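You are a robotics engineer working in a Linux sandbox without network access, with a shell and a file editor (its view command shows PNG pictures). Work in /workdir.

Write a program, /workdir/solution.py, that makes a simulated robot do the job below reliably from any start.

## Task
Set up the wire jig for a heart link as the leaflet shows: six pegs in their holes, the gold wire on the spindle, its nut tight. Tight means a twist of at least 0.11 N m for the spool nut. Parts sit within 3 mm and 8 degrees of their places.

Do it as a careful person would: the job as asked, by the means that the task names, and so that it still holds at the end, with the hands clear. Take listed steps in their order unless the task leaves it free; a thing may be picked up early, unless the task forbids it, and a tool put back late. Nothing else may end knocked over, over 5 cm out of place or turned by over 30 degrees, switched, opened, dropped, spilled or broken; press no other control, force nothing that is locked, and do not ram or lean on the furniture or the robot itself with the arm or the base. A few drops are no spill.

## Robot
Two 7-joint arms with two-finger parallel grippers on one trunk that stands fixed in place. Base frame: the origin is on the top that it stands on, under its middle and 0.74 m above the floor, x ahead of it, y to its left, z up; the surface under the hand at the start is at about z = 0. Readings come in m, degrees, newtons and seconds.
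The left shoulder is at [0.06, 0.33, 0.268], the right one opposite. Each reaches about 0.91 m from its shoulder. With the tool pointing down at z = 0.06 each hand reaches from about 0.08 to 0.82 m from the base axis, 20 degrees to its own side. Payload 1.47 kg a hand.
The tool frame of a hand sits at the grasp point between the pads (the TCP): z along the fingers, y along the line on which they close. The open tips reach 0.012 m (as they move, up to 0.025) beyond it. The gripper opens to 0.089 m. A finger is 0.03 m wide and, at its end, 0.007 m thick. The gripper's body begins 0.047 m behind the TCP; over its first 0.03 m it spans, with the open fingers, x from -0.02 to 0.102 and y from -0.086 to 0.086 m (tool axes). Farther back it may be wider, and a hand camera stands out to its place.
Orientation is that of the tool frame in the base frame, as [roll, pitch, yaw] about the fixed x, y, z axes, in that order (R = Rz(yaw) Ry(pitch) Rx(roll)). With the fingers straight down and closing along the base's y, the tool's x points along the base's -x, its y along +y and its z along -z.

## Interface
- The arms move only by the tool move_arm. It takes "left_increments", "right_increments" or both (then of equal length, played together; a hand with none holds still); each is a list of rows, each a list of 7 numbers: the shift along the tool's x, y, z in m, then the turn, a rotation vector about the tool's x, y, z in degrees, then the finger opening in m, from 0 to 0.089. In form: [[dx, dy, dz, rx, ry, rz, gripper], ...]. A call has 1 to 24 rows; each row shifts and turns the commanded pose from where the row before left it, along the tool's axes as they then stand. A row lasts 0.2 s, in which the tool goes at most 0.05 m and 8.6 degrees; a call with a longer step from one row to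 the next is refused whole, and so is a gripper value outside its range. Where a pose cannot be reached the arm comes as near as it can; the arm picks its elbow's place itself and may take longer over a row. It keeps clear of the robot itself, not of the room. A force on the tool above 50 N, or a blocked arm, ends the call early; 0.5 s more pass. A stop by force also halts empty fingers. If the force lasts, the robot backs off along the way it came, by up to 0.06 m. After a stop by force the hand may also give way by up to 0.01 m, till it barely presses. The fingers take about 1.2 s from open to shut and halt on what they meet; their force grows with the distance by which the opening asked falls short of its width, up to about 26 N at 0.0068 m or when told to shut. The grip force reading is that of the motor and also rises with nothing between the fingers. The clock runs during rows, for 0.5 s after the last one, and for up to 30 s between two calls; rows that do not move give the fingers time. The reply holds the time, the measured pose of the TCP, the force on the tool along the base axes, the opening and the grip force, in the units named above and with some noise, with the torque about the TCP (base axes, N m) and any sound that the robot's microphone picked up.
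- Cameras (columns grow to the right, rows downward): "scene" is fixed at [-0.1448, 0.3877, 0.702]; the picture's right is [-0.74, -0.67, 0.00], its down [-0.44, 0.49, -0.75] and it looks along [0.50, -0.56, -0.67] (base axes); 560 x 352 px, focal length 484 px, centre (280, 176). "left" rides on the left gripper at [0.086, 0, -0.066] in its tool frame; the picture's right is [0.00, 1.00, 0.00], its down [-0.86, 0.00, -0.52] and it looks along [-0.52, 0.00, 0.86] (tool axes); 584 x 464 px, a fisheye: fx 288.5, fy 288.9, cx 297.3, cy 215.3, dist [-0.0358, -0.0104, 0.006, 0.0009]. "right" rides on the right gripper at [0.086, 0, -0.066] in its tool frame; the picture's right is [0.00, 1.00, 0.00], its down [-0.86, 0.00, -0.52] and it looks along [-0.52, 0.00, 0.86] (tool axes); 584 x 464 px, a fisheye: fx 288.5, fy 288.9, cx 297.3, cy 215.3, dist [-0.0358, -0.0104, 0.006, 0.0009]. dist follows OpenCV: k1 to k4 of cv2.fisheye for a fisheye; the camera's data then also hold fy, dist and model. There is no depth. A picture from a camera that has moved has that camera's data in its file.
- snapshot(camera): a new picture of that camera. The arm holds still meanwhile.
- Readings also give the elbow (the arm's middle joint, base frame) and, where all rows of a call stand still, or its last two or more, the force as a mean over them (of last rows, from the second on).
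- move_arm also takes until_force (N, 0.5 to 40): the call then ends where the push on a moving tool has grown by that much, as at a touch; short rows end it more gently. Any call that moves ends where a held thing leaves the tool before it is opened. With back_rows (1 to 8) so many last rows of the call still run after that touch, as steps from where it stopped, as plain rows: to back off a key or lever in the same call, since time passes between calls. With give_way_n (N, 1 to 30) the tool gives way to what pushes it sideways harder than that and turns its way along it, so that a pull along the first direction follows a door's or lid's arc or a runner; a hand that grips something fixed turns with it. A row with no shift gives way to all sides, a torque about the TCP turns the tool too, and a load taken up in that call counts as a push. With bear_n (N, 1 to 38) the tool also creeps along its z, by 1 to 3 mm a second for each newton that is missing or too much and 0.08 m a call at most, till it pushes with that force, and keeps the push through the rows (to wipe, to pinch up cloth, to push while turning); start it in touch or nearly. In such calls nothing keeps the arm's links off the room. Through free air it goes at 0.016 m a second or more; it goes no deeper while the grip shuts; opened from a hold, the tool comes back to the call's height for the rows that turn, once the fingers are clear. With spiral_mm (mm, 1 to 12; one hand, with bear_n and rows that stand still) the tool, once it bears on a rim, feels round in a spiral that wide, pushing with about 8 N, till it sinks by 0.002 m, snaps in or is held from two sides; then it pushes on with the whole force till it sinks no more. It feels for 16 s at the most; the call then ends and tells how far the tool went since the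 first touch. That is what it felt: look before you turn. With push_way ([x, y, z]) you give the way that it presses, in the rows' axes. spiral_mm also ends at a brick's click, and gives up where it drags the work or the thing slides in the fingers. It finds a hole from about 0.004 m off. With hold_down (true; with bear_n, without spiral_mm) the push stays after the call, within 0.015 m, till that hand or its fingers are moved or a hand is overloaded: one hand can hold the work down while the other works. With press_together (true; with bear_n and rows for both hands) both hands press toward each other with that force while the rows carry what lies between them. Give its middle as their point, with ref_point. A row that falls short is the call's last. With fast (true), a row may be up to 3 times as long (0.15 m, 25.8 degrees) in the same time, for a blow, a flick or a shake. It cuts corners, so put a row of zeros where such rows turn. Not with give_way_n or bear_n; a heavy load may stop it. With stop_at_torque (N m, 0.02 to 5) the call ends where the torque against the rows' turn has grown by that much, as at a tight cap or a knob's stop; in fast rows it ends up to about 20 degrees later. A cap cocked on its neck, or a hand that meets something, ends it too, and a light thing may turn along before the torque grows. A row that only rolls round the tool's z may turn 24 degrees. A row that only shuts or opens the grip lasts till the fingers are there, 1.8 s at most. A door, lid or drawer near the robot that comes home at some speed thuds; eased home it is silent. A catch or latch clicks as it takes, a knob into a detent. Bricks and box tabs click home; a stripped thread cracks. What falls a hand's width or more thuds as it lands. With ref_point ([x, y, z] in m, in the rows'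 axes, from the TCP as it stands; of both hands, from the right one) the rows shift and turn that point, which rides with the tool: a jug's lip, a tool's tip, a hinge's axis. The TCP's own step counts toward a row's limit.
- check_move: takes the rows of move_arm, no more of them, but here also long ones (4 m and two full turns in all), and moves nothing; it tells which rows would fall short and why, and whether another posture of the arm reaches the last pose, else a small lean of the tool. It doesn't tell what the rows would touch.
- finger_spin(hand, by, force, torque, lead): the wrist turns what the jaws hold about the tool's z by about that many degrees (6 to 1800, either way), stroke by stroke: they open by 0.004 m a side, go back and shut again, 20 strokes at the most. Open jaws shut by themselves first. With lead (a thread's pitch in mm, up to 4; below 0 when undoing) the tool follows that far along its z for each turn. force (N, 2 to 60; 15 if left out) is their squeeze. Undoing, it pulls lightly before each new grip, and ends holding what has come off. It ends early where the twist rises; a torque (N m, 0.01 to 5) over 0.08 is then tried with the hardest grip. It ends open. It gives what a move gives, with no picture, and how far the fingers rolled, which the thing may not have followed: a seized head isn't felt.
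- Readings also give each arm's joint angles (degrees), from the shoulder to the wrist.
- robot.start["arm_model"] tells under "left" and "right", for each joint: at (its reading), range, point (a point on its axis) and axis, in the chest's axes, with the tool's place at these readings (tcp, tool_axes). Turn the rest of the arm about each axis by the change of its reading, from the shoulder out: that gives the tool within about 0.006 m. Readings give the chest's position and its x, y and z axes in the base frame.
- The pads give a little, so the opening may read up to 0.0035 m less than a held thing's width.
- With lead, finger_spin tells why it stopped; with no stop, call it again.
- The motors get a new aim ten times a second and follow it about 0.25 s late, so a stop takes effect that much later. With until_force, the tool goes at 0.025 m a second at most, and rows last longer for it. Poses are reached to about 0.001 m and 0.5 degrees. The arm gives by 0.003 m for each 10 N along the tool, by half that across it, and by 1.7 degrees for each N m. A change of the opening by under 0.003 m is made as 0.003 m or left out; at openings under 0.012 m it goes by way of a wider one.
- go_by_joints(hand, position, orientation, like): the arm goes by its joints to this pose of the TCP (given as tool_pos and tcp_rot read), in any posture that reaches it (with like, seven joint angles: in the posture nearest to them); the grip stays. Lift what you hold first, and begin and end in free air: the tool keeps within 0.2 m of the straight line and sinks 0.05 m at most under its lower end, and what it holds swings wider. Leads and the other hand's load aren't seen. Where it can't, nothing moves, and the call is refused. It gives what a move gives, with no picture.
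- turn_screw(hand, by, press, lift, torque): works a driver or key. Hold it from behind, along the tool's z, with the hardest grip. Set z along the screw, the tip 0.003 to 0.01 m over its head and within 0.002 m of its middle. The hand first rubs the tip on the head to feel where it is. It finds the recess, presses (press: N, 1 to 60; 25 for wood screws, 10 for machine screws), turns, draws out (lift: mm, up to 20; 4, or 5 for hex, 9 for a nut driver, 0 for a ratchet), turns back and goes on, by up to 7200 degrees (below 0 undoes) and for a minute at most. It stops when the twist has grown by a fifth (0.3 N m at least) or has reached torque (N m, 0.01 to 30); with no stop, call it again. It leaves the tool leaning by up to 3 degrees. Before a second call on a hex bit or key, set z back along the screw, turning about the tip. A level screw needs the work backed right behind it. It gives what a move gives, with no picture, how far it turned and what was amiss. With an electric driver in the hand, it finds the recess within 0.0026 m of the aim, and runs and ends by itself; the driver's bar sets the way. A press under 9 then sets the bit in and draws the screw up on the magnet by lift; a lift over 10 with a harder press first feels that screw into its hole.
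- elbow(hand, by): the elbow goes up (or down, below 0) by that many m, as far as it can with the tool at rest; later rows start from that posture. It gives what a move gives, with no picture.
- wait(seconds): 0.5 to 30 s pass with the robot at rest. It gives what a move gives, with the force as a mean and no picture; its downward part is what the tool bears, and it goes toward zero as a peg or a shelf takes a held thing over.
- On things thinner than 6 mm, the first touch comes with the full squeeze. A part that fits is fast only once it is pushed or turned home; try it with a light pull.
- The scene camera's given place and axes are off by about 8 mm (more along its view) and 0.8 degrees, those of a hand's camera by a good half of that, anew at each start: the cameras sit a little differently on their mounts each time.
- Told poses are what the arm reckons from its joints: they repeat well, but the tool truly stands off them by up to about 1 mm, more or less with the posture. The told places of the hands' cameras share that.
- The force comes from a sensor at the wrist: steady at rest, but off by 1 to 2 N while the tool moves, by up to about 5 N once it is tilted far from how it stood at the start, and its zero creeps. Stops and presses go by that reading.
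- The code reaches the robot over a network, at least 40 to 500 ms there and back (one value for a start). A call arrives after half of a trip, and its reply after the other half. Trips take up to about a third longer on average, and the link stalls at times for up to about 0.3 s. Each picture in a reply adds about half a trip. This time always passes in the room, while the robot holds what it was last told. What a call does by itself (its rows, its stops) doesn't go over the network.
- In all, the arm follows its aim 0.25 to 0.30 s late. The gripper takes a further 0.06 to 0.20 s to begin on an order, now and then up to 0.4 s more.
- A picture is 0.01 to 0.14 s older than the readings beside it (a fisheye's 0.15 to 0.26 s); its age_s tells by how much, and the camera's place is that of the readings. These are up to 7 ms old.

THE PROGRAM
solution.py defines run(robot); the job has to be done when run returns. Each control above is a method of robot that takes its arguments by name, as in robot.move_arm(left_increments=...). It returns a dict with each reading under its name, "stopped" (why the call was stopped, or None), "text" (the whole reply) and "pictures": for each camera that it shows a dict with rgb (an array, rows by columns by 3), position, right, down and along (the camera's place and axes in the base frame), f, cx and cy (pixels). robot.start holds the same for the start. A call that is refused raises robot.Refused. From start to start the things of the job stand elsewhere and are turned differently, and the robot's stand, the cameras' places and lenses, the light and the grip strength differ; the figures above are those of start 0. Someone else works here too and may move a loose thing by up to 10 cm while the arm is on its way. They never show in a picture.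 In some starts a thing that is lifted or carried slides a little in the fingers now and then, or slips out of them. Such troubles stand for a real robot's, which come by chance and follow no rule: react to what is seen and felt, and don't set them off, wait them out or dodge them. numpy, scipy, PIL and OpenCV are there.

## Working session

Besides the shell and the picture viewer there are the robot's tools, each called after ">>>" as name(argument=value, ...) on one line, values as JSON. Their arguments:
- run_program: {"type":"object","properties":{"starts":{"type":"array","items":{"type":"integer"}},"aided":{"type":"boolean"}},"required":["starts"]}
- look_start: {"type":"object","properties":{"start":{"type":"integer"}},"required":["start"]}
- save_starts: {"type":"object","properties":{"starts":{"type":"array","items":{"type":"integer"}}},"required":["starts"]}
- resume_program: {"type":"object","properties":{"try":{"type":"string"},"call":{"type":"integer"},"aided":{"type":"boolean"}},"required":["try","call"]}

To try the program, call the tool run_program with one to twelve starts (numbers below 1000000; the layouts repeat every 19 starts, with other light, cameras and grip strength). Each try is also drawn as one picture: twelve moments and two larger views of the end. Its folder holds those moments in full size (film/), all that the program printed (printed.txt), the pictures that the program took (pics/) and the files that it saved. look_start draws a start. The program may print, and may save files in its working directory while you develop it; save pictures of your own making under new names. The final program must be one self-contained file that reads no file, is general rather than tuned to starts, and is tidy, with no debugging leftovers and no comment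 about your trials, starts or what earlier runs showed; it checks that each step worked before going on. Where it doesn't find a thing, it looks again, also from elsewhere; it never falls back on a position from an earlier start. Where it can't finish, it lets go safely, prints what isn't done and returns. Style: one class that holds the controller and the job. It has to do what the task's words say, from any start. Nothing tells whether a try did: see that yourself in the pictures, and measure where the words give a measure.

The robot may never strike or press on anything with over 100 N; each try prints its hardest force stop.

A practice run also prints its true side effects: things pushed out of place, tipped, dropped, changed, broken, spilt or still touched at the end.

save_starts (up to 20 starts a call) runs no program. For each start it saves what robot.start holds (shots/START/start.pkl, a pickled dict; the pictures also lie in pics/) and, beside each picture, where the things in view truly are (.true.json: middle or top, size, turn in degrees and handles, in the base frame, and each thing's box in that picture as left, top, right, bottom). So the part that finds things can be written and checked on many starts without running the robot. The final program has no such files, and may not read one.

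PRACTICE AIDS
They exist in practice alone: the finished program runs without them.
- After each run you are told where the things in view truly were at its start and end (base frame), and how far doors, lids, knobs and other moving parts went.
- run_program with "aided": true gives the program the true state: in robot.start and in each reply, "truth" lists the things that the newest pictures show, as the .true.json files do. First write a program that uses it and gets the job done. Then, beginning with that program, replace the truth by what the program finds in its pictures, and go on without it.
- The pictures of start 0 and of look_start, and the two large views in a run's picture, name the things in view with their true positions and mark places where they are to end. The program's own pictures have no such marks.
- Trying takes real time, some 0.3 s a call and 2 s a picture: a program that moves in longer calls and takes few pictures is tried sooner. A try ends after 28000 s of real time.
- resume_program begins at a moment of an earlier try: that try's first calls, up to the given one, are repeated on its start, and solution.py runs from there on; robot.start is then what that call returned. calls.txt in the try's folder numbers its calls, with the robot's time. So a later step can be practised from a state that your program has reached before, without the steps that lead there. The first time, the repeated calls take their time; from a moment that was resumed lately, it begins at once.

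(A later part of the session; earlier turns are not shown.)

```bash
cd /workdir && cat src/p1.py
```

```text
# ---------------------------------------------------------------- the parts

def flanks(eye, centre, axis, radius):
    """Directions across the axis, toward the eye and sideways, and the angle at which the sight grazes the wall."""
    sight = eye - centre
    radial = sight - dot(sight, axis) * axis + 1e-9
    toward = unit(radial)
    return toward, np.cross(axis, toward), np.arccos(np.minimum(radius / dot(radial, toward), 1))


def hidden(eye, points, part):
    """Which of the points the part hides from the eye."""
    result, inset = np.zeros(len(points), bool), part.kind.bevel + 1e-4
    start, sight = points - part.centre, eye - points
    height, climb = start @ part.axis, sight @ part.axis + 1e-9
    start, sight = start - height[:, None] * part.axis, sight - climb[:, None] * part.axis
    nearest = -(start * sight).sum(1) / ((sight * sight).sum(1) + 1e-12)
    for radius, low, high in part.kind.cylinders:
        crossings = np.array([low + inset - height, high - inset - height]) / climb
        enter, leave = np.clip(np.sort(crossings, axis=0), 0, 1)
        miss = np.linalg.norm(start + np.clip(nearest, enter, leave)[:, None] * sight, axis=1)
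        result |= (leave > enter) & (miss < radius - inset)
    return result


def outline(view, part, others):
    """Points on the edges of the part that the view shows, with the directions of these edges."""
    points, ways = [], []
    kind, centre, axis = part
    facing = np.sign((view["eye"] - centre) @ axis) * kind.half
    for radius, low, high in kind.cylinders + tuple((ring, facing, facing) for ring in kind.rings):
        toward, across, graze = flanks(view["eye"], centre, axis, radius)
        angles = np.linspace(0, 2 * np.pi, int(min(radius * 3000 + 4, 48)), endpoint=False)[:, None]
        bevel = kind.bevel * (high > low)
        for height in sorted({low + bevel, high - bevel}):
            points.append(centre + height * axis
                          + (radius - bevel) * (np.cos(angles) * toward + np.sin(angles) * across))
            ways.append(np.cos(angles) * across - np.sin(angles) * toward)
        heights = np.arange(low + 0.001, high - 0.0005, 0.002)[:, None]
        for angle in (graze, -graze):
            points.append(centre + heights * axis + radius * (np.cos(angle) * toward + np.sin(angle) * across))
            ways.append(np.tile(axis, (len(heights), 1)))
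    points, ways = np.vstack(points), np.vstack(ways)
    shown = seen(view, "open", points) > 0.9
    for thing in (part, *others):
        if apart(thing.centre, centre) < 0.09:
            shown &= ~hidden(view["eye"], points, thing)
    return points[shown], ways[shown]


def edges(view, points, ways, reach):
    """Across each outline point: the normal in the picture, the distance to the edge found, and its clearness."""
    pixels = project(view, points)
    tangent = unit(project(view, points + 1e-4 * ways) - pixels)
    normal = tangent[:, ::-1] * (-1, 1)
    steps = np.arange(-reach - 1.5, reach + 1.6, 0.5)
    profile = sum(sample(view["colour"], (pixels + k * tangent)[:, None] + steps[:, None] * normal[:, None])
                  for k in (-1, 0, 1)) / 3
    slope = apart(profile[:, 4:], profile[:, :-4])
    steps, rows = steps[2:-2], np.arange(len(points))
    best = np.argmax((slope * np.exp(-(steps / reach) ** 2))[:, 1:-1], axis=1) + 1
    before, peak, after = (slope[rows, best + k] for k in (-1, 0, 1))
    offset = steps[best] + 0.5 * np.clip((before - after) / (2 * np.minimum(before - 2 * peak + after, -1e-6)), -2, 2)
    return normal, offset, np.clip((peak - 2) / (3 + 0.1 * profile.mean((1, 2))), 0, 1)


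def fitted(views, part, others, spread, frame=np.eye(3), reaches=(6, 5, 4, 3, 2, 2)):
    """The part moved onto the edges in the views; spread is its freedom along (mm) and about the axes of frame."""
    total, prior = np.zeros(6), np.diag(np.r_[np.divide(spread[:3], 1000), np.radians(spread[3:])] ** -2.0)
    for reach in reaches:
        stiffness, pull = prior.copy(), -prior @ total
        for view in views:
            points, ways = outline(view, part, others)
            if len(points) < 8:
                continue
            normal, offset, clear = edges(view, points, ways, reach)
            moves = [np.broadcast_to(axis, points.shape) for axis in frame.T]
            moves += [np.cross(axis, points - part.centre) for axis in frame.T]
            slopes = dot(project(view, points + 1e-4 * np.array(moves)) - project(view, points), normal)[..., 0] * 1e4
            weighted = slopes * clear / (1 + (offset / (0.35 * reach)) ** 2)
            stiffness += weighted @ slopes.T
            pull += weighted @ offset
        step = np.linalg.solve(stiffness, pull)
        total += step
        part = Part(part.kind, part.centre + frame @ step[:3], Rotation.from_rotvec(frame @ step[3:]).apply(part.axis))
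    return part


def hits(views, part, others):
    """For each point of the part's outline, how well it lies on an edge: 0 to 1."""
    found = [np.zeros(1)]
    for view in views:
        points, ways = outline(view, part, others)
        if len(points) >= 8:
            _, offset, clear = edges(view, points, ways, 2)
            found.append(clear * np.exp(-(offset / 1.3) ** 2))
    return np.concatenate(found)


def evidence(views, part, others):
    return (hits(views, part, others) - 0.4).sum()


def silhouettes(view, kind, centres, axes, grown):
    """Sixteen pixels round the main cylinder of each of many parts, that cylinder grown or shrunk by a margin."""
    centres, axes = centres[:, None], axes[:, None]
    radius, low, high = np.add(kind.cylinders[0], (grown, -grown, grown))
    toward, across, graze = flanks(view["eye"], centres, axes, radius)
    arc, side = np.linspace(-0.8, 0.8, 5)[:, None], np.array([[-0.5], [0.0], [0.5]])
    angles = np.concatenate([graze * arc, np.pi + (np.pi - graze) * arc, graze + 0 * side, -graze + 0 * side], axis=1)
    heights = (high + low) / 2 + (high - low) / 2 * np.r_[[[-1]] * 5, [[1]] * 5, side, side]
    heights = heights * np.where(dot(view["eye"] - centres, axes) > 0, 1, -1)
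    return project(view, centres + heights * axes + radius * (np.cos(angles) * toward + np.sin(angles) * across))


def likeness(views, kind, centres, axes, margin):
    """How well parts at these poses stand out in the colour of their kind: 0 to 1."""
    total, weight = 0, 0.02
    for view in views:
        inner, outer = (silhouettes(view, kind, centres, axes, sign * margin) for sign in (-1, 1))
        shown = sample(view["open"], inner) * sample(view["open"], outer)
        shown = shown * (0.25 / apart(centres, view["eye"])[:, None]) ** 4 / 16
        a, b = sample(view["colour"], inner), sample(view["colour"], outer)
        contrast = np.clip(apart(a, b) / (4 + 0.15 * (a + b).mean(-1)), 0, 1)
        a, b = sample(view[kind.colour], inner), sample(view[kind.colour], outer)
        total = total + (shown * (0.4 * contrast + 0.2 * a + 0.4 * np.maximum(a - b, 0))).sum(1)
        weight = weight + shown.sum(1)
    return total / weight


def credit(views, part, others):
    """Outline and colour together: 0 to 2."""
    return hits(views, part, others).mean() + likeness(views, part.kind, part.centre[None], part.axis[None], 0.002)[0]


def resting_height(kind, axis, level):
    """The height of a part's middle over a surface; in a rack or the plate an upright peg has its pin in a hole."""
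    if axis[2] > 0.999 and level > RACK - 0.002:
        return level + kind.half
    return level + max(radius * np.hypot(axis[0], axis[1]) - min(low * axis[2], high * axis[2])
                       for radius, low, high in kind.cylinders)


def seeds(views, kind, ground, points, count):
    """Places over these points where something of the kind's colour and size stands out most."""
    places, axes = [], []
    levels = height_at(ground, points)
    for axis in (UP, -UP, *turn(UP, 0)[:2], *turn(UP, 45)[:2]):
        for level in (MAT, RACK, PLATE):
            centres = points[abs(levels - level) < 0.0095] + UP * resting_height(kind, axis, level)
            top = centres + axis * (kind.half - 0.001) * (kind is SPOOL)
            centres = centres[np.maximum(*(consensus(views, kind.colour, top + (0, y * kind.radius, 0))
                                           for y in (0, 0.7))) > 0.35]
            places.append(centres)
            axes.append(np.tile(axis, (len(centres), 1)))
    places, found = np.vstack(places), []
    merit = likeness(views, kind, places, np.vstack(axes), min(0.6 * kind.radius, 0.004))
    while len(found) < count and merit.max(initial=0) > 0.4:
        found.append(places[merit.argmax()])
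        merit[apart(places[:, :2], found[-1][:2]) < kind.radius + kind.half + 0.002] = 0
    return found


def settled(views, part, others, levels):
    """The part fitted once more; where it is nearly upright or level on one of the levels, it is made exactly so."""
    tilt = angle_between(part.axis * np.sign(part.axis[2]), UP)
    if 7 < tilt < 82:
        return fitted(views, part, others, (10, 10, 0.6, 10, 10, 10), reaches=(4, 3, 2, 2))
    axis = unit(part.axis * ((0, 0, 1) if tilt < 45 else (1, 1, 0)))
    height = min((resting_height(part.kind, axis, level) for level in levels), key=lambda z: abs(z - part.centre[2]))
    centre = np.r_[part.centre[:2], height if abs(height - part.centre[2]) < 0.004 else part.centre[2]]
    return fitted(views, Part(part.kind, centre, axis), others, (10, 10, 0.1, 0.001, 0.001, 10), reaches=(4, 3, 2, 2))


def posed(views, kind, seed, ground, others):
    """The pose near the seed that explains the views best: upright, on its head, lying or leaning."""
    leaning = [turn(UP, yaw) @ turn([0, 1, 0], tilt) @ UP for tilt, step in ((20, 60), (45, 30), (68, 24))
               for yaw in range(0, 360, step)]
    attitudes = [UP, -UP] + [turn(UP, yaw)[0] for yaw in range(0, 180, 15)] + leaning
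    span = np.linspace(-1, 1, 5) * (kind.radius + 0.006)
    levels = np.unique(height_at(ground, seed + lattice(span, span, 0.0)).round(3))[:3]
    axes = np.array(attitudes * len(levels))
    heights = np.array([resting_height(kind, axis, level) for level in levels for axis in attitudes])
    sight = seed - views[0]["eye"]
    centres = seed + (heights[:, None] - seed[2]) / sight[2] * sight
    steps = lattice((-1, 0, 1), (-1, 0, 1), 0.0).reshape(-1, 3)
    for size in max(kind.radius, 0.008) * np.array([0.45, 0.35, 0.22, 0.12]):
        trials = centres[:, None] + size * steps
        merit = likeness(views, kind, trials.reshape(-1, 3), np.repeat(axes, len(steps), axis=0),
                         min(size, 0.6 * kind.radius)).reshape(len(axes), -1)
        centres = trials[np.arange(len(axes)), merit.argmax(1)]
    options = [settled(views, Part(kind, centres[k], axes[k]), others, levels)
               for k in np.flatnonzero(abs(axes[:, 2]) == 1)]
    ranked = np.argsort(-merit.max(1))
    for k in [*ranked[axes[ranked, 2] == 0][:2], *ranked[:3]]:
        for axis in (axes[k], -axes[k]):
            free = fitted(views, Part(kind, centres[k], axis), others, (10, 10, 1, 12, 12, 12))
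            options.append(settled(views, free, others, levels))

    def plausibility(part):
        floating = min(abs(part.centre[2] - resting_height(kind, part.axis, level)) for level in levels)
        usual = 3 * (part.axis[2] > 0.999) + 2 * (abs(part.axis[2]) < 0.01 or abs(part.axis[2]) > 0.999)
        return evidence(views, part, others) + usual - 1500 * max(floating - 0.002, 0)

    best = max(options, key=plausibility)
    return best._replace(axis=-best.axis) if kind is SPOOL and best.axis[2] < 0 else best


def overlap(a, b):
    return apart(a.centre, b.centre) < sum(min(part.kind.radius, part.kind.half) for part in (a, b)) + 0.001


def search(views, kind, ground, points, others, count):
    """Up to so many parts of this kind over these points, the most certain first."""
    found = []
    for seed in seeds(views, kind, ground, points, count + 3):
        showing = [view for view in views if seen(view, "open", seed[None])[0] > 0]
        nearest = sorted(showing, key=lambda view: apart(view["eye"], seed))[:3]
        if nearest:
            part = posed(nearest, kind, seed, ground, others)
            found.append((credit(nearest, part, others), part))
    parts = []
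    for value, part in sorted(found, key=lambda entry: -entry[0]):
        if value > 1.2 and not any(overlap(part, other) for other in (*others, *parts)):
            parts.append(part)
    return parts[:count]
```

```bash
cd /workdir && cat src/p2.py
```

```text
def followed(view, part):
    """A held part fitted to the view. The view tells its depth poorly, so that is freed only once it has slid."""
    axes = view["tool_axes"]
    still = fitted([view], part, [], (2, 0.5, 0.05, 0.5, 0.5, 0.5), axes, (4, 3, 2, 2))
    if apart(still.centre, part.centre) < 0.0015 and credit([view], still, []) > 1.1:
        return still
    starts = [Part(part.kind, part.centre + axes @ (x, 0, z), turn(axes[:, 1], tilt) @ part.axis)
              for x, z in ((0, 0), (0, 0.003), (0, 0.006), (0, 0.01), (0, -0.003), (-0.004, 0), (0.004, 0), (0, -0.007))
              for tilt in (0, -15, 15)]
    return max((fitted([view], start, [], (4, 0.5, 4, 0.5, 10, 0.5), axes) for start in starts),
               key=lambda option: evidence([view], option, []))


# ---------------------------------------------------------------- the controller and the job

class JigSetter:
    """Drives both arms and does the job. A setback is raised as a RuntimeError and answered by a fresh survey."""

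    def __init__(self, robot):
        self.robot, self.reading = robot, robot.start
        self.opening = dict.fromkeys(SIDE, OPEN)
        self.mat_tint = dict.fromkeys(SIDE, MAT_TINT)
        self.mount, self.held, self.parked = {}, {}, set()
        self.jig, self.furniture = None, np.zeros(MAP_SHAPE, np.float32)
        self.loose, self.doubted, self.done, self.tight = [], [], [], False

    # ---- moving

    def pose(self, hand):
        axes = Rotation.from_euler("xyz", self.reading[hand + "_tcp_rot"], degrees=True).as_matrix()
        return np.array(self.reading[hand + "_tool_pos"]), axes

    def wound(self, hand):
        return winding(hand, *self.pose(hand), 180 + SIDE[hand] * self.reading[hand + "_joint angles"][6])

    def gap(self, hand):
        return self.reading[hand + "_finger_gap"]

    def play(self, hand, rows, **options):
        self.parked.discard(hand)
        self.reading = self.robot.move_arm(**{hand + "_increments": rows}, **options)

    def grip(self, hand, opening):
        self.opening[hand] = opening
        self.play(hand, [[0] * 6 + [opening]])

    def go(self, hand, position, axes, pace=0.045, until_force=None):
        """Goes straight to a pose and tells whether the touch that was asked for came first."""
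        for _ in range(8):
            rows = rows_through(way(hand, self.pose(hand), self.wound(hand), (position, axes), pace), self.opening[hand])
            self.play(hand, rows[:24], **({"until_force": until_force} if until_force else {}))
            if self.reading["stopped"] or len(rows) <= 24:
                break
        if self.reading["stopped"] and until_force:
            return True
        if self.reading["stopped"] or apart(self.pose(hand)[0], position) > 0.006:
            raise RuntimeError(f"the {hand} arm fell short: {self.reading['stopped'] or 'out of reach'}")
        return False

    def line_up(self, hand, position, axes):
        for _ in range(3):
            self.go(hand, position, axes, 0.01)
            if apart(self.pose(hand)[0][:2], position[:2]) < 0.0004:
                break

    def draw_back(self, hand, shift, pace=0.02):
        position, axes = self.pose(hand)
        self.go(hand, position + shift, axes, pace)

    def travel(self, hand, position, axes):
        """Goes to a pose, or to above it, at the least safe height. The wrist turns well away from the arm's base."""
        start, start_axes = self.pose(hand)
        stations = [(start, start_axes), (outward(hand, start, 0.29), start_axes),
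                    (outward(hand, position, 0.29), axes), (position, axes)]
        if apart(start, position) < 0.08 and np.trace(start_axes.T @ axes) > 2.9:
            del stations[1:3]
        ground = self.ground()
        ground = widened(np.where(ground > 0.3, 0, ground).clip(0.055), 10)
        poses = [pose for a, b in zip(stations, stations[1:])
                 for pose in way(hand, a, winding(hand, *a, self.wound(hand)), b, 0.015)]
        height = 0.012 + 0.026 * (hand in self.held) - min(
            clearance(ground, place * (1, 1, 0), place_axes, round(self.gap(hand), 3)) for place, place_axes in poses)
        for place, place_axes in stations:
            place = np.r_[place[:2], max(place[2], height)]
            if apart(place, self.pose(hand)[0]) > 0.002 or np.trace(place_axes.T @ self.pose(hand)[1]) < 2.999:
                self.go(hand, place, place_axes)

    def reaches(self, hand, position, axes):
        self.park(OTHER[hand])
        above = outward(hand, position, 0.29) + 0.1 * UP, axes
        poses = way(hand, self.pose(hand), self.wound(hand), above)[:-1:6] + [above, (position, axes)]
        verdict = self.robot.check_move(**{hand + "_increments": rows_through(poses, self.opening[hand])})
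        return "fall short" not in verdict["text"]

    def park(self, hand):
        if hand in self.parked:
            return
        position, axes = np.array([0.33, 0.44 * SIDE[hand], 0.25]), pointing_down(90 * SIDE[hand], 15)
        if self.jig is not None:
            self.travel(hand, position, axes)
        orientation = Rotation.from_matrix(axes).as_euler("xyz", degrees=True)
        self.reading = self.robot.go_by_joints(hand=hand, position=position.tolist(), orientation=orientation.tolist(),
                                               like=PARKED_JOINTS)
        self.parked.add(hand)

    # ---- looking

    def look(self, hand):
        self.reading = self.robot.wait(seconds=0.5)
        picture = self.robot.snapshot(camera=hand)["pictures"][hand]
        view = prepared(picture, *self.pose(hand), self.gap(hand), self.mount.get(hand, MOUNT), self.mat_tint[hand])
        self.mat_tint[hand] = view["mat_tint"]
        return view

    def look_from(self, hand, position, axes):
        self.park(OTHER[hand])
        self.travel(hand, np.array(position), axes)
        return self.look(hand)

    def look_down_on(self, hand, place):
        axes = pointing_down(90 * SIDE[hand], 15)
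        return self.look_from(hand, outward(hand, np.r_[(place - axes @ MOUNT[:3])[:2], 0.14], 0.27), axes)

    def sweep(self, hand, x, ys, yaw):
        self.grip(hand, OPEN)
        for y in ys:
            yield self.look_from(hand, (x, SIDE[hand] * y, 0.19), pointing_down(SIDE[hand] * yaw, 15))

    def find_jig(self, views):
        for view in views:
            pose = spot_jig(view)
            if pose is not None:
                self.jig = pose
                return view
        raise RuntimeError("the jig isn't seen")

    def calibrate(self, hand):
        """Finds the camera's place on its hand from pictures of the jig, taken all round."""
        self.find_jig(self.sweep(hand, 0.33, (0.08, 0.18, 0.0, 0.3, -0.08), 90))
        views = [self.look_from(hand, np.r_[self.jig[:2], height], pointing_down(SIDE[hand] * yaw, lean))
                 for yaw, lean, height in ((90, 0, 0.17), (0, 25, 0.13), (0, 0, 0.13), (180, 0, 0.13), (180, 20, 0.13))]
        mount = calibrated(views, MOUNT)
        if mount is None:
            raise RuntimeError(f"the {hand} camera's pictures of the jig don't agree")
        self.mount[hand] = mount

    def seated(self, step):
        return Part(step.kind, placed(self.jig, step.place), UP)

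    def parts(self, without=None):
        """All that is known to stand on the board or on the jig."""
        spindle = Part(ROD, placed(self.jig, (0, SPINDLE, ROD.half)), UP)
        return [spindle, *map(self.seated, self.done), *(part for part in self.loose if part is not without)]

    def floor(self):
        floor = self.furniture.copy()
        build_up(floor, placed(self.jig, PLATE_CORNERS), PLATE)
        return floor

    def ground(self, without=None):
        if self.jig is None:
            return self.furniture
        ground = self.floor()
        for part in self.parts(without):
            for rim in rims(part):
                build_up(ground, rim, rim[:, 2].max())
        return ground

    def shows(self, views, step):
        """Whether the views show the step's part in its place."""
        expected = self.seated(step)
        others = [self.seated(other) for other in self.done if other is not step]
        part = fitted(views, expected, others, (1, 1, 1, 2, 2, 2), reaches=(4, 3, 2, 2))
        return apart(part.centre, expected.centre) < 0.0025 and credit(views, part, others) > 1.12

    def inspect(self):
        """Finds the jig anew and notes which steps it shows as done."""
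        hand = "left" if self.jig[1] > 0.04 else "right"
        self.find_jig(self.sweep(hand, 0.33, (0.08, 0.18, 0.0, 0.3, -0.08), 90))
        views = [self.look_from(hand, placed(self.jig, (0, y, 0.1)), pointing_down(yaw, lean))
                 for y, yaw, lean in ((-0.07, 270 if hand == "right" else 180, 0), (-0.03, 180, 0), (-0.03, 0, 0))]
        self.find_jig(views)
        self.done = [step for step in STEPS if self.shows(views, step)]
        return views

    def survey(self, thorough):
        """Maps the board and finds the parts that are still to be fitted; if thorough, from twice as many places."""
        rounds = [(0.33, (0.08, 0.26, 0.44), 90), (0.25, (0.45, 0.15, 0.0), 135)][:1 + thorough]
        views = self.inspect() + [view for hand in SIDE for stations in rounds for view in self.sweep(hand, *stations)]
        self.furniture, foot = furniture(views, self.jig)
        floor, self.loose = self.floor(), []
        points = lattice(np.arange(0.06, foot + 0.08, 0.003), np.arange(-0.6, 0.6, 0.003), 0.0).reshape(-1, 3)
        points = points[height_at(widened(floor, 8), points) < 0.05]
        for kind in (SPOOL, NUT, LARGE, MEDIUM, SLIM):
            needed = sum(step.kind is kind and step not in self.done for step in STEPS)
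            if needed:
                found = search(views, kind, floor, points, self.parts(), needed + 2)
                self.loose += sorted(found, key=self.doubt)[:needed]

    def doubt(self, part):
        return sum(other.kind is part.kind and overlap(part, other) for other in self.doubted)

    # ---- planning

    def seating(self, hand, held, step, grounds):
        """The cost and the tool axes of the best way to set the held part in: with room, and the holes in sight."""
        options = []
        for yaw in range(0, 360, 15):
            position, axes = tool_for(held, self.seated(step).centre, UP, pointing_down(yaw + self.jig[3]))
            cost = strain(hand, position, axes) + 15 * apart((position + axes @ MOUNT[:3])[:2], self.jig[:2])
            options.append((cost + crowding(grounds, position, axes, 2 * step.kind.radius + 0.006), axes))
        return min(options, key=lambda option: option[0])

    def plan(self, part, step):
        """The best grasp of the part that has room and is in reach."""
        grounds = margins(self.ground(without=part))
        options, seatings, best = [], {}, (np.inf, None)
        for (cost, purpose, tip, axes, width), hand in itertools.product(grips(part), SIDE):
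            position = tip - tip_reach(width) * axes[:, 2]
            cost += strain(hand, position, axes) + 5 * max(-SIDE[hand] * position[1], 0)
            cost += abs(winding(hand, position, axes) - self.wound(hand)) / 200 + 0.5 * (hand in self.parked)
            options += [(cost + penalty, Grasp(purpose, hand, position, axes, width, 2 * part.kind.radius + spare))
                        for spare, penalty in ((0.016, 0), (0.009, 1), (0.005, 3))]
        for cost, grasp in sorted(options, key=lambda option: option[0]):
            if cost >= best[0]:
                break
            purpose, hand, position, axes, width, gap = grasp
            cost += max(crowding(grounds, position - back * axes[:, 2], axes, gap, width) for back in (0, 0.02))
            if cost < best[0] and purpose == "seat":
                held = in_tool(part, position, axes)
                key = hand, *held.centre.round(3), *held.axis.round(1)
                if key not in seatings:
                    seatings[key] = self.seating(hand, held, step, grounds)[0]
                cost += seatings[key]
            if cost < best[0] - 0.1 and self.reaches(hand, position, axes):
                best = cost, grasp
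        if best[1] is None:
            raise RuntimeError(f"the {part.kind.name} can't be reached")
        return best[1]

    # ---- handling

    def close_on(self, hand, part, width):
        self.grip(hand, SHUT)
        self.reading = self.robot.wait(seconds=0.5)
        if not max(width - 0.0035, 0.0015) < self.gap(hand) < width + 0.002:
            self.grip(hand, 2 * part.kind.radius + 0.012)
            raise RuntimeError(f"the fingers didn't close on the {part.kind.name}")
        self.held[hand] = in_tool(part, *self.pose(hand))

    def release(self, hand, spare):
        kind = self.held.pop(hand).kind
        self.grip(hand, 2 * kind.radius + spare)

    def in_hand(self, hand, view):
        """The held part where the view shows it, in the base frame."""
        kind = self.held[hand].kind
        part = followed(view, carried(self.held[hand], *self.pose(hand)))
        if self.gap(hand) < 0.0015 or credit([view], part, []) < 0.7:
            raise RuntimeError(f"the {kind.name} isn't seen in the fingers")
        self.held[hand] = in_tool(part, *self.pose(hand))
        return part

    def pick_up(self, part, step):
        """Looks at the part from above and from the side, takes it and lifts it. Returns the grasp."""
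        kind, others = part.kind, self.parts(without=part)
        self.doubted.append(part)
        views, grasp = [self.look_down_on("left" if part.centre[1] > 0 else "right", part.centre)], self.plan(part, step)
        for _ in range(4):
            hand = grasp.hand
            self.grip(hand, grasp.gap)
            views.append(self.look_from(hand, grasp.position - 0.04 * grasp.axes[:, 2], grasp.axes))
            self.loose = [other for other in self.loose if other is not part]
            part = posed(views, kind, part.centre, self.floor(), others)
            if min(credit([view], part, others) for view in views) < 0.8:
                raise RuntimeError(f"the {kind.name} isn't where it was seen")
            self.loose.append(part)
            earlier, grasp = grasp, self.plan(part, step)
            if grasp.hand == hand and np.trace(earlier.axes.T @ grasp.axes) > 2.9:
                break
        else:
            raise RuntimeError(f"the views of the {kind.name} don't agree")
        position, axes = grasp.position, grasp.axes
        self.grip(hand, grasp.gap)
        self.line_up(hand, position - 0.04 * axes[:, 2], axes)
        if self.go(hand, position, axes, 0.003, until_force=4):
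            self.draw_back(hand, -0.001 * axes[:, 2])
        if apart(self.pose(hand)[0], position) > 0.0035:
            raise RuntimeError(f"the fingers met something beside the {kind.name}")
        views.append(self.look(hand))
        near = fitted(views, part, others, (2, 2, 0.1, 0.1, 0.1, 2), reaches=(4, 3, 2, 2))
        if credit(views[-1:], near, others) < 0.7:
            raise RuntimeError(f"the {kind.name} isn't between the fingers")
        aside = (near.centre - self.pose(hand)[0]) @ axes[:, 1]
        if abs(aside) > 0.0008:
            self.draw_back(hand, aside * axes[:, 1])
        self.close_on(hand, near, grasp.width)
        self.loose.pop()
        self.doubted.pop()
        self.draw_back(hand, 0.018 * UP, 0.004)
        return grasp

    def put_down(self, hand):
        """Lays the held part on a free spot of the mat, as flat as the hand can."""
        held, ground = self.held[hand], self.ground()
        grounds, spots = margins(ground), lattice(np.arange(0.2, 0.45, 0.01), np.arange(-0.45, 0.45, 0.01), 0.0)
        free = (height_at(widened(ground, 38), spots) < MAT + 0.001) & (height_at(widened(-ground, 38), spots) < -0.001)
        options = []
        for yaw, lean in itertools.product(range(0, 360, 45), range(-45, 50, 5)):
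            axes = pointing_down(yaw, lean)
            part = carried(held, np.zeros(3), axes)
            height = max(-underside(part), 0.001 - (gripper_skin(0.018) @ axes[2]).min())
            for spot in spots[free][np.argsort(apart(spots[free], self.pose(hand)[0]))[:120:10]]:
                position = spot - part.centre * (1, 1, 0) + (MAT + height) * UP
                cost = 1000 * (height + part.centre[2]) + abs(lean) / 30 + 10 * apart(spot, self.pose(hand)[0])
                options.append((cost + strain(hand, position, axes), position, axes))
        for _, position, axes in sorted(options, key=lambda option: option[0]):
            if crowding(grounds, position + 0.002 * UP, axes, 2 * held.kind.radius + 0.012) == 0:
                self.travel(hand, position, axes)
                self.go(hand, position, axes, 0.003, until_force=3)
                break
        self.release(hand, 0.012)
        self.draw_back(hand, 0.04 * UP)

    def hand_over(self, giver):
        """Holds out the part's head for the other hand, which takes it from there. Returns that hand."""
        taker, side, kind = OTHER[giver], SIDE[giver], self.held[giver].kind
        across = abs(self.held[giver].axis[0]) > 0.7
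        toward, axes = np.array([0.0, -side, 0.0]), pointing_down(-90 * side, 90)
        offer = pointing_down(270 * side) if across else pointing_down(90 * side, 90)
        self.travel(giver, *tool_for(self.held[giver], HAND_OVER, toward, offer))
        self.grip(taker, 2 * kind.radius + 0.016)
        self.travel(taker, HAND_OVER + 0.15 * toward, axes)
        views = []
        for distance, drop in ((0.09, 0.05), (0.06, 0.0)):
            self.go(taker, HAND_OVER + distance * toward - drop * UP, axes)
            views.append(self.look(taker))
        start = carried(self.held[giver], *self.pose(giver))
        part = max((fitted(views, start._replace(centre=start.centre + shift), [], (3, 3, 3, 8, 8, 8))
                    for shift in np.vstack([np.zeros(3), 0.004 * np.eye(3), -0.004 * np.eye(3)])),
                   key=lambda option: evidence(views, option, []))
        if self.gap(giver) < 0.0015 or credit(views, part, []) < 0.6:
            raise RuntimeError(f"the {kind.name} isn't seen in the fingers")
        position, giver_axes = self.pose(giver)
        covered = ((position + gripper_skin(0.004) @ giver_axes.T - part.centre) @ part.axis)[:400].max()
        depth = min(kind.depth, kind.half - covered - 0.002)
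        head = Part(kind, (0, 0, tip_reach(2 * kind.radius) - depth + kind.half), -UP)
        position, axes = tool_for(head, part.centre, part.axis, axes)
        self.line_up(taker, position - 0.025 * axes[:, 2], axes)
        self.go(taker, position, axes, 0.002, until_force=4)
        self.close_on(taker, part, 2 * kind.radius)
        self.release(giver, 0.012)
        self.draw_back(giver, -0.06 * giver_axes[:, 2])
        self.draw_back(taker, 0.08 * toward)
        self.park(giver)
        return taker

    def fetch(self, step):
        """Gets a part for the step into a hand with its head toward the wrist. Returns that hand."""
        parts = [part for part in self.loose if part.kind is step.kind]
        if not parts:
            raise RuntimeError(f"no {step.kind.name} is seen")
        grasp = self.pick_up(min(parts, key=lambda part: self.doubt(part) - part.axis[2]), step)
        if grasp.purpose == "move":
            raise RuntimeError(f"the {step.kind.name} has to be laid down where it can be taken better")
        return self.hand_over(grasp.hand) if grasp.purpose == "pass" else grasp.hand

    def over_place(self, hand, step, height, axes):
        """The tool pose that holds the part upright with its foot so high above where it starts to go on."""
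        foot = np.r_[step.place[:2], step.entry - PLATE + height]
        centre = placed(self.jig, foot) + (step.kind.half + step.kind.pin) * UP
        return tool_for(self.held[hand], centre, UP, axes)

    def seat(self, hand, step):
        """Sets the held part on. A touch on the rim tells how it sits in the fingers, and so mends the next aim."""
        for _ in range(2):
            cost, axes = self.seating(hand, self.held[hand], step, margins(self.ground()))
            if cost == np.inf:
                raise RuntimeError(f"there is no room to set the {step.kind.name} in")
            self.travel(hand, *self.over_place(hand, step, 0.02, axes))
            (position, _), expected = self.pose(hand), self.jig
            self.in_hand(hand, self.find_jig(self.look_from(hand, position + rise * UP, axes) for rise in (0, 0.06)))
            if apart(self.jig[:3], expected[:3]) < 0.005:
                break
        self.travel(hand, *self.over_place(hand, step, 0.02, axes))
        self.go(hand, *self.over_place(hand, step, 0.006, axes), 0.004, until_force=4)
        for attempt in range(6):
            view = self.look(hand)
            pose, count = fit_jig(view, self.jig)
            if count < 6 or apart(pose[:3], self.jig[:3]) > 0.004:
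                raise RuntimeError("the jig isn't where it was seen")
            self.jig = pose
            self.in_hand(hand, view)
            self.line_up(hand, *self.over_place(hand, step, 0.003, axes))
            self.go(hand, *self.over_place(hand, step, -0.003, axes), 0.0008, until_force=4) or \
                self.go(hand, *self.over_place(hand, step, -step.push - 0.003, axes), 0.0015, until_force=4)
            view = self.look(hand)
            part = self.in_hand(hand, view)
            sunk = step.entry + self.jig[2] - PLATE - underside(part)
            if sunk > min(0.6 * step.push, 0.008):
                return
            sight = part.centre - view["eye"]
            self.held[hand] = in_tool(part._replace(centre=part.centre + sight * sunk / sight[2]), *self.pose(hand))
            self.draw_back(hand, 0.005 * UP)
        raise RuntimeError(f"the {step.kind.name} doesn't go on")

    def tighten(self, hand):
        """Runs the nut between the fingers down until it is tight."""
        self.held.pop(hand, None)
        for _ in range(5):
            self.reading = self.robot.finger_spin(hand=hand, by=900, force=15, torque=NUT_TORQUE, lead=NUT_LEAD)
            self.tight = "rose to the torque" in (self.reading["stopped"] or "")
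            if self.tight:
                break
        self.grip(hand, 2 * NUT.radius + 0.012)

    def do(self, step):
        hand = self.fetch(step)
        self.seat(hand, step)
        if step.kind is NUT:
            self.tighten(hand)
        else:
            self.release(hand, 0.006)
        self.draw_back(hand, 0.035 * UP, 0.006)
        if not self.shows([self.look(hand)], step):
            raise RuntimeError(f"the {step.kind.name} isn't seen in its place")
        self.done.append(step)

    def clear_hands(self):
        """Lays down what is still held and parks both arms."""
        self.reading = self.robot.wait(seconds=1)
        for hand in sorted(SIDE, key=lambda hand: hand in self.held):
            if hand in self.held and self.gap(hand) > 0.0015:
                self.put_down(hand)
            self.held.pop(hand, None)
            self.park(hand)

    def missing(self):
        return [step.kind.name for step in STEPS if step not in self.done] + ["tightening the nut"] * (not self.tight)

    def work(self):
        for attempt in range(6):
            try:
                self.clear_hands()
                for hand in SIDE:
                    if hand not in self.mount:
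                        self.calibrate(hand)
                self.survey(thorough=attempt % 3 == 2)
                for step in STEPS:
                    if step not in self.done:
                        self.do(step)
                self.inspect()
                if not self.missing():
                    break
            except (RuntimeError, self.robot.Refused) as setback:
                print(f"Looking again, as {setback}.")
        self.clear_hands()
        print("Not done: " + ", ".join(self.missing()) if self.missing() else "The jig is set up.")


def run(robot):
    JigSetter(robot).work()
```

```bash
cd /workdir && cat dev/foot.py mk.sh lg.sh && cat dev/dv.py && ls dev runs shots | head -120
```

```text
# ==== DEV
import pickle, sys, time, traceback
np.set_printoptions(precision=1, suppress=True, linewidth=200)
KN = {'large peg': LARGE, 'slim peg': SLIM, 'medium peg': MEDIUM, 'jig spool': SPOOL, 'spool nut': NUT}
LOG = open('log.txt', 'w')
def log(*a):
    print(*a, file=LOG); LOG.flush()
def tilt(p): return round(angle_between(p.axis, UP))
def fmt(p): return f"{p.kind.name} {p.centre*1e3} t{tilt(p)}"
class Dev(JigSetter):
    def __init__(self, robot):
        super().__init__(robot); self.views = []; self.truth = None; self.stats = []
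    def T(self): return f"[{self.reading['time']:.0f}s v{len(self.views)-1}]"
    def err(self, p):
        c = p.centre - p.axis * p.kind.pin / 2
        ts = [t for t in self.truth or [] if KN.get(t['name']) is p.kind]
        if not ts: return ''
        t = min(ts, key=lambda t: apart(c, np.array(t['centre'])))
        return f"err{(c - t['centre'])*1e3} tt{t['tilt']}"
    def look(self, hand):
        snap = self.robot.snapshot; box = {}
        class R:
            def __getattr__(s, n): return getattr(real, n)
            def snapshot(s, **k): box['r'] = snap(**k); return box['r']
        real = self.robot; self.robot = R()
        try: v = super().look(hand)
        finally: self.robot = real
        self.truth = box['r'].get('truth')
        keep = {k: x for k, x in v.items() if k not in ('colour', 'red', 'open', 'green', 'wood', 'white', 'pink', 'black', 'brass')}
        keep.update(hand=hand, truth=self.truth, time=self.reading['time'], jig=self.jig, held=self.held.get(hand), loose=list(self.loose), done=[STEPS.index(s) for s in self.done],
                    tag='/'.join(f.name for f in traceback.extract_stack()[-6:-1]))
        for k in ('held',):
            if keep[k] is not None: keep[k] = (keep[k].kind.name, keep[k].centre, keep[k].axis)
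        keep['loose'] = [(p.kind.name, p.centre, p.axis) for p in keep['loose']]
        self.views.append(keep); v['n'] = len(self.views) - 1
        return v
    def play(self, hand, rows, **o):
        super().play(hand, rows, **o)
        extra = self.reading['text'].split('time:')[0].strip()
        if self.reading['stopped'] or 'ound' in extra: log(self.T(), '   stop', hand, self.pose(hand)[0]*1e3, self.reading[hand+'_ft_force'], (self.reading['stopped'] or '')[:70], '|', extra[-80:] if 'ound' in extra else '')
    def calibrate(self, hand):
        super().calibrate(hand); log(self.T(), 'mount', hand, (self.mount[hand]-MOUNT)*1e3, 'jig', self.jig*(1e3,1e3,1e3,1))
    def survey(self, **k):
        t = time.process_time(); super().survey(**k)
        log(self.T(), 'survey', k, 'cpu %.0f' % (time.process_time()-t), 'done', [STEPS.index(s) for s in self.done], 'jig', self.jig*(1e3,1e3,1e3,1))
        for p in self.loose: log('     ', fmt(p), self.err(p))
    def shows(self, views, step):
        e = self.seated(step); o = [self.seated(x) for x in self.done if x is not step]
        p = fitted(views, e, o, (1, 1, 1, 2, 2, 2), reaches=(4, 3, 2, 2)); r = super().shows(views, step)
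        if r or self.done or len(views) == 1 or credit(views, p, o) > .7: log(self.T(), '  shows', STEPS.index(step), r, (p.centre-e.centre)*1e3, 't', tilt(p), 'cr %.2f' % credit(views, p, o))
        return r
    def plan(self, part, step):
        t = time.process_time(); g = super().plan(part, step)
        log(self.T(), '  plan', fmt(part), self.err(part), '->', g.purpose, g.hand, 'rho %.0f lean %.0f gap %.0f' % (winding(g.hand, g.position, g.axes), -np.degrees(np.arcsin(-g.axes[2, 0])), g.gap*1e3), 'cpu %.1f' % (time.process_time()-t))
        return g
    def reaches(self, hand, p, a):
        r = super().reaches(hand, p, a)
        if not r: log('     no reach', hand, p*1e3, round(winding(hand, p, a)), round(np.degrees(np.arcsin(a[2, 0]))))
        return r
    def close_on(self, hand, part, width):
        try: super().close_on(hand, part, width)
        finally: log(self.T(), '  close', hand, fmt(part), self.err(part), 'gap %.1f' % (self.gap(hand)*1e3), 'local', (part.centre-self.pose(hand)[0])@self.pose(hand)[1]*1e3)
    def in_hand(self, hand, view):
        old = self.held[hand]
        try: p = super().in_hand(hand, view)
        except RuntimeError:
            log(self.T(), '  in_hand lost'); raise
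        h = self.held[hand]
        log(self.T(), '  in_hand d', (h.centre-old.centre)*1e3, 'ang %.1f' % np.degrees(np.arcsin(h.axis[0])), 'cr %.2f' % credit([view], p, []), 'foot %.1f' % (underside(p)*1e3), self.err(p), 'jig', self.jig*(1e3,1e3,1e3,1), fit_jig(view, self.jig)[1])
        return p
    def tighten(self, hand):
        z = self.pose(hand)[0][2]; super().tighten(hand); log(self.T(), '  tighten', self.tight, 'dz %.1f' % ((self.pose(hand)[0][2]-z)*1e3))
    def do(self, step):
        log(self.T(), 'STEP', STEPS.index(step), step.kind.name)
        try: super().do(step)
        except Exception as e:
            log(self.T(), 'SETBACK', repr(e)); self.stats.append(str(e))
            if self.stats[-2:] == [str(e)] * 2 and 'left the tool' not in str(e): raise SystemError('repeat')
            raise
_print = print
def print(*a, **k):
    if 'file' not in k: a = [str(x).replace('Looking again, as', '-').replace('; the commanded pose is now the measured one', '').replace('fell short: stopped in ', '')[:110] for x in a]
    _print(*a, **k)
def run(robot):
    j = Dev(robot)
    try: j.work()
    except SystemError: print('GAVE UP')
    finally:
        pickle.dump(j.views, open('views.pkl', 'wb')); print('time', j.reading['time'], 'views', len(j.views), 'cpu %.0f' % time.process_time())
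#!/bin/bash
cd /workdir; cat src/p0.py src/p1.py src/p2.py $@ > solution.py; python3 -c "import ast;ast.parse(open('/workdir/solution.py').read())"
#!/bin/bash
# lg.sh run [from-time] [to-time]
awk -v a=${2:-0} -v b=${3:-99999} '{ if (match($0,/^\[[0-9]+s/)) t=substr($0,2,RLENGTH-2)+0; if (t>=a && t<=b) print }' /workdir/runs/$1/log.txt | grep -v 'shows . False.*cr 0\.[0-8]' | sed -e 's/stopped in row/row/; s/the force on the tool changed.*/touch/; s/ cpu [0-9.]*$//; s/  */ /g; s/\[ /[/g; s/ \]/]/g' | cut -c1-170
import pickle,glob,sys,numpy as np,cv2,time
np.set_printoptions(precision=4,suppress=True,linewidth=200)
exec(open('/workdir/src/p0.py').read()+open('/workdir/src/p1.py').read())
def ready(v):
    m=np.r_[v['tool_axes'].T@(v['eye']-v['tool']),Rotation.from_matrix(v['tool_axes'].T@v['axes']).as_rotvec()]
    return prepared(v,v['tool'],v['tool_axes'],v['gap'],m,np.array([-.195,-.05,4.1]))
def load(run):
    f=glob.glob(f'/workdir/runs/{run}/views.pkl')[0]
    return pickle.load(open(f,'rb'))
def save(n,im): cv2.imwrite(n,np.clip(im,0,255).astype(np.uint8)[...,::-1] if im.ndim==3 else np.clip(im,0,255).astype(np.uint8))
def grid(ims,n):
    ims=list(ims)
    while len(ims)%n: ims.append(ims[0]*0)
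    return np.vstack([np.hstack(ims[i:i+n]) for i in range(0,len(ims),n)])
def crop(v,P,half=40,z=3,gain=1.0,pts=None,im=None):
    u,w=project(v,np.array(P))
    M=np.array([[1/z,0,u-half],[0,1/z,w-half]])
    im=cv2.warpAffine(v['rgb'] if im is None else im,M,(round(2*half*z),round(2*half*z)),flags=cv2.INTER_CUBIC|cv2.WARP_INVERSE_MAP)
    im=cv2.convertScaleAbs(im,alpha=gain)
    if pts is not None:
        for q in project(v,pts): cv2.circle(im,(int(round((q[0]-u+half)*z)),int(round((q[1]-w+half)*z))),1,(255,0,0),-1)
    return im
KN={'large peg':LARGE,'slim peg':SLIM,'medium peg':MEDIUM,'jig spool':SPOOL,'spool nut':NUT}
def truths(vs):
    T={}
    for v in vs:
        for t in v['truth'] or []:
            if t['name'] in KN: T[(t['name'],tuple(t['centre']))]=t
    return list(T.values())
def mid(p): return p.centre-p.axis*p.kind.pin/2
def tilt(p): return np.degrees(np.arccos(np.clip(p.axis[2],-1,1)))
RUNS=[r.split('/')[-1] for r in sorted(glob.glob('/workdir/runs/009*'))]+['008_start5']
NK={k.name:k for k in KN.values()}
def des(q): return Part(NK[q[0]],q[1],q[2])
def overlay(v,p,others,half=45,size=320):
    return crop(v,p.centre,half,size/2/half,1.25,outline(v,p,others)[0])
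dev:
bench.pkl
col.py
collect.py
dv.py
exp.py
foot.py
kin.py
mkbench.py
sheet.py
show.py
t_bench.py
t_cal.py
t_cal2.py
t_geo.py
t_leaf.py
t_leafs.py
t_near.py
t_slide.py
t_sur.py
t_tune.py

runs:
002_start13
003_start13
004_start8
005_start13
006_start13
007_start0
008_start5
008_start7
009_start11
009_start17
009_start20
009_start23
009_start26
009_start33
010_start1
010_start2
011_start0
011_start11
011_start14
011_start3
011_start4
011_start5
011_start7
011_start8
012_start0
013_start1
014_start1
015_start1

shots:
0
1
10
11
12
13
14
15
16
17
18
2
3
4
5
6
7
8
9
```

View /workdir/start0/pics/000_scene.png

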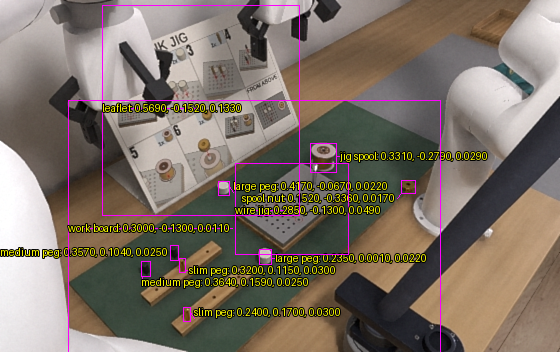

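```bash
cd /workdir && ./lg.sh 011_start4 | cut -c1-150 | head -150
```

```text
[39s v5] mount left [0.7 2.9 4.3 -2.2 5.7 3.1] jig [288.2 104.3 41.4 0.1]
[77s v11] mount right [0.2 -0.1 3.4 -8.4 -9.5 2.4] jig [286.1 89.7 41.3 0.]
[108s v15] shows 0 False [0.3 0.2 -0.4] t 2 cr 1.01
[143s v21] survey {'thorough': False} cpu 30 done [] jig [284.2 102. 36.2 0.]
 spool [407.1 159. 28.3] t0 err[-0.9 -0. -0.7] tt0
 spool nut [153.4 -142.1 16.5] t0 err[0.4 0.9 -0.5] tt0
 large peg [290.6 274.6 26.9] t0 err[-0.4 -0.4 -0.1] tt0
 large peg [268.6 218.9 27.] t0 err[-0.4 -0.1 -0.] tt0
 medium peg [372.3 348. 30.] t0 err[-0.7 -0. 0.] tt0
 medium peg [394.1 393.6 30.] t0 err[-0.9 -0.4 -0.] tt0
 slim peg [319.2 315.1 35.] t0 err[-0.8 0.1 -0.] tt0
 slim peg [239.2 369.8 35.] t0 err[-0.8 -0.2 -0.] tt0
[143s v21] STEP 0 large peg
[178s v22] plan large peg [268.6 218.9 27.] t0 err[-0.4 -0.1 -0.] tt0 -> seat left rho 57 lean 10 gap 38
[188s v23] plan large peg [268.7 218.9 27.] t0 err[-0.3 -0.1 0.] tt0 -> seat left rho 57 lean 10 gap 38
[201s v24] close left large peg [268.8 218.8 27.] t0 err[-0.2 -0.2 -0.] tt0 gap 21.8 local [1. -0.1 22.3]
[208s v25] in_hand d [0.3 0. 0.] ang 10.0 cr 1.56 foot 80.9 err[-0.4 -0.7 -0.1] tt0 jig [285.1 102.1 37.1 -0.] 43
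[214s v26] in_hand d [-0. 0. 0.] ang 10.3 cr 1.30 foot 43.8 err[-0.6 -0.3 -0.1] tt1 jig [284.8 101.8 37.2 0.] 34
[222s v26] stop left [304. 87.8 66.9] [-0.6, 1.2, 0.3] row 7 (left hand): touch
[223s v27] in_hand d [-0. 0. 0.] ang 10.5 cr 1.40 foot 27.1 err[-0.1 -0.5 0.2] tt1 jig [284.8 101.8 37.2 0.] 33
[228s v28] shows 0 True [0.1 -0.1 -0.6] t 1 cr 1.57
[228s v28] STEP 1 large peg
[235s v29] plan large peg [290.6 274.6 26.9] t0 err[-0.4 -0.4 -0.1] tt0 -> seat left rho 89 lean 0 gap 38
[244s v30] plan large peg [290.8 274.8 27.] t0 err[-0.2 -0.2 -0.] tt0 -> seat left rho 88 lean 0 gap 38
[258s v31] close left large peg [290.9 274.7 26.9] t0 err[-0.1 -0.3 -0.1] tt0 gap 21.8 local [-0.2 0.1 20.3]
[266s v32] in_hand d [-0.2 -0. 0.] ang -0.0 cr 1.27 foot 80.3 err[-0.2 0.1 0.3] tt0 jig [284.9 102.3 37. 0.1] 42
[271s v33] in_hand d [0.2 0. 0.] ang 0.1 cr 1.26 foot 43.6 err[0.7 -0.2 -0.4] tt0 jig [285.1 102.1 36.9 0.1] 29
[278s v33] stop left [298.7 116. 65.3] [0.6, 0.2, 0.1] row 7 (left hand): touch
[280s v34] in_hand d [-2.5 0. 2.2] ang 2.4 cr 1.06 foot 24.8 err[-0. 2.8 -2.2] tt1 jig [285.1 102.1 36.9 0.1] 29
[285s v35] shows 1 True [0. -0.3 0.2] t 1 cr 1.36
[285s v35] STEP 2 slim peg
[292s v36] plan slim peg [239.2 369.8 35.] t0 err[-0.8 -0.2 -0.] tt0 -> seat left rho 46 lean 20 gap 24
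[302s v37] plan slim peg [240.1 370. 35.] t0 err[0.1 -0. -0.] tt0 -> seat left rho 46 lean 20 gap 24
[316s v38] close left slim peg [240.1 369.9 35.] t0 err[0.1 -0.1 -0.] tt0 gap 8.2 local [-1.7 0.2 27.6]
[328s v39] in_hand d [0.4 -0. -0.] ang 19.7 cr 1.35 foot 71.4 err[0.2 1. 0.4] tt0 jig [284.9 102.1 36.8 -0.1] 31
[333s v40] in_hand d [-0. 0. -0.] ang 19.6 cr 1.24 foot 42.4 err[0.3 -0.2 0.5] tt0 jig [284.8 101.8 36.9 -0.1] 28
[341s v40] stop left [265.6 82. 77.5] [0.0, 0.6, 0.4] row 7 (left hand): touch
[343s v41] in_hand d [0.1 0. -0.] ang 19.7 cr 1.22 foot 27.1 err[0.1 0.2 0.1] tt0 jig [284.8 101.8 36.9 -0.1] 26
[348s v42] shows 2 True [-0.1 -0.1 -0.1] t 0 cr 1.50
[348s v42] STEP 3 slim peg
[355s v43] plan slim peg [319.2 315.1 35.] t0 err[-0.8 0.1 -0.] tt0 -> seat left rho 77 lean 10 gap 24
[361s v44] plan slim peg [319.1 312.4 44.7] t14 err[-0.7 -1.4 9.8] tt0 -> seat left rho 79 lean 0 gap 24
[375s v45] close left slim peg [319.4 312.5 44.6] t14 err[-0.4 -1.3 9.8] tt0 gap 19.9 local [-0.8 0.2 29.]
[375s v45] SETBACK RuntimeError("the fingers didn't close on the slim peg")
[406s v49] shows 0 True [0.6 -0.3 0.5] t 1 cr 1.57
[406s v49] shows 1 True [0.6 0.1 0.4] t 1 cr 1.29
[406s v49] shows 2 True [0.4 -0.5 0.4] t 0 cr 1.59
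[441s v55] survey {'thorough': False} cpu 18 done [0, 1, 2] jig [284.6 102.3 35.8 0.1]
 spool [407.2 159. 28.3] t0 err[-0.8 -0. -0.7] tt0
 spool nut [153.7 -141.9 16.5] t0 err[0.7 1.1 -0.5] tt0
 medium peg [372.1 348. 30.] t0 err[-0.9 0. 0.] tt0
 medium peg [393.8 393.6 30.] t0 err[-1.2 -0.4 -0.] tt0
 slim peg [319.4 314.7 35.] t0 err[-0.6 -0.3 -0.] tt0
[441s v55] STEP 3 slim peg
[465s v56] plan slim peg [319.4 314.7 35.] t0 err[-0.6 -0.3 -0.] tt0 -> seat left rho 77 lean 10 gap 24
[472s v57] plan slim peg [321. 314.7 35.] t180 err[1. -0.3 10.] tt0 -> pass left rho 78 lean 0 gap 24
[486s v58] close left slim peg [321. 315.1 34.9] t180 err[1. 0.1 9.9] tt0 gap 8.2 local [-1. 0.1 27.]
[512s v60] close right slim peg [370.7 -3.1 241.2] t86 err[0.8 5.9 -1.2] tt90 gap 8.2 local [0.6 -0.3 26.3]
[527s v61] in_hand d [-0.1 0. 0.] ang 0.2 cr 1.28 foot 89.8 err[0. -0.4 -6.2] tt176 jig [285.2 101.8 36.9 -0.3] 35
[533s v62] in_hand d [0.6 -0. 0.] ang 0.2 cr 1.38 foot 42.5 err[0.3 -0.3 -5.5] tt176 jig [285.1 101.9 37.1 -0.3] 21
[539s v62] stop right [269.7 116.1 81.7] [0.1, 0.1, 0.5] row 5 (right hand): touch
[540s v63] in_hand d [0.6 0. 0.] ang 0.3 cr 1.36 foot 31.4 err[1.6 0. -5.6] tt176 jig [285.1 101.9 37.1 -0.3] 20
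[543s v64] in_hand d [0.1 0. 0.] ang 0.3 cr 1.30 foot 42.4 err[7. -0.4 0.4] tt176 jig [285.1 101.9 37.2 -0.3] 20
[547s v64] stop right [263.6 116.2 81.5] [0.3, 0.1, 0.4] row 7 (right hand): touch
[548s v65] in_hand d [1.1 0. -0.] ang 0.0 cr 1.51 foot 36.9 err[8. -0.1 -0.1] tt176 jig [285.1 101.9 37.2 -0.3] 20
[551s v66] in_hand d [0.6 0. 0.] ang 0.0 cr 1.42 foot 42.3 err[9. 0. 0.3] tt176 jig [285.3 102. 37. -0.3] 24
[555s v66] stop right [262.5 116.5 81.9] [0.2, -0.2, 0.9] row 7 (right hand): touch
[556s v67] in_hand d [0.3 0. 0.] ang -0.1 cr 1.40 foot 37.5 err[8.9 -0.6 0.6] tt177 jig [285.3 102. 37. -0.3] 20
[559s v68] in_hand d [-0.1 0. 0.] ang 0.0 cr 1.47 foot 41.8 err[8.3 0.3 -0.2] tt177 jig [285.3 102. 36.9 -0.3] 21
[565s v68] stop right [262.6 116. 81.6] [0.0, 0.1, 0.7] row 8 (right hand): touch
[567s v69] in_hand d [0.4 0. 0.] ang 0.0 cr 1.39 foot 36.7 err[8.8 -0.3 -0.3] tt177 jig [285.3 102. 36.9 -0.3] 20
[569s v70] in_hand d [-0.3 0. 0.] ang 0.3 cr 1.43 foot 42.1 err[8.5 -0.5 0.1] tt177 jig [285. 102. 37. -0.3] 22
[576s v70] stop right [262.1 115.9 81.7] [0.1, -0.1, 0.6] row 8 (right hand): touch
[577s v71] in_hand d [0.3 0. 0.] ang 0.3 cr 1.31 foot 37.1 err[8.6 -0.3 0.1] tt176 jig [285. 102. 37. -0.3] 21
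[580s v72] in_hand d [-0.2 0. 0.] ang 0.6 cr 1.49 foot 42.1 err[8.5 -0.6 0.1] tt176 jig [285.2 101.8 37. -0.3] 23
[585s v72] stop right [262.1 116.2 81.7] [0.4, -0.5, 0.7] row 8 (right hand): touch
[586s v73] in_hand d [0.4 0. 0.] ang 0.7 cr 1.46 foot 37.1 err[9.2 0.1 0.1] tt176 jig [285.2 101.8 37. -0.3] 20
[587s v73] SETBACK RuntimeError("the slim peg doesn't go on")
```

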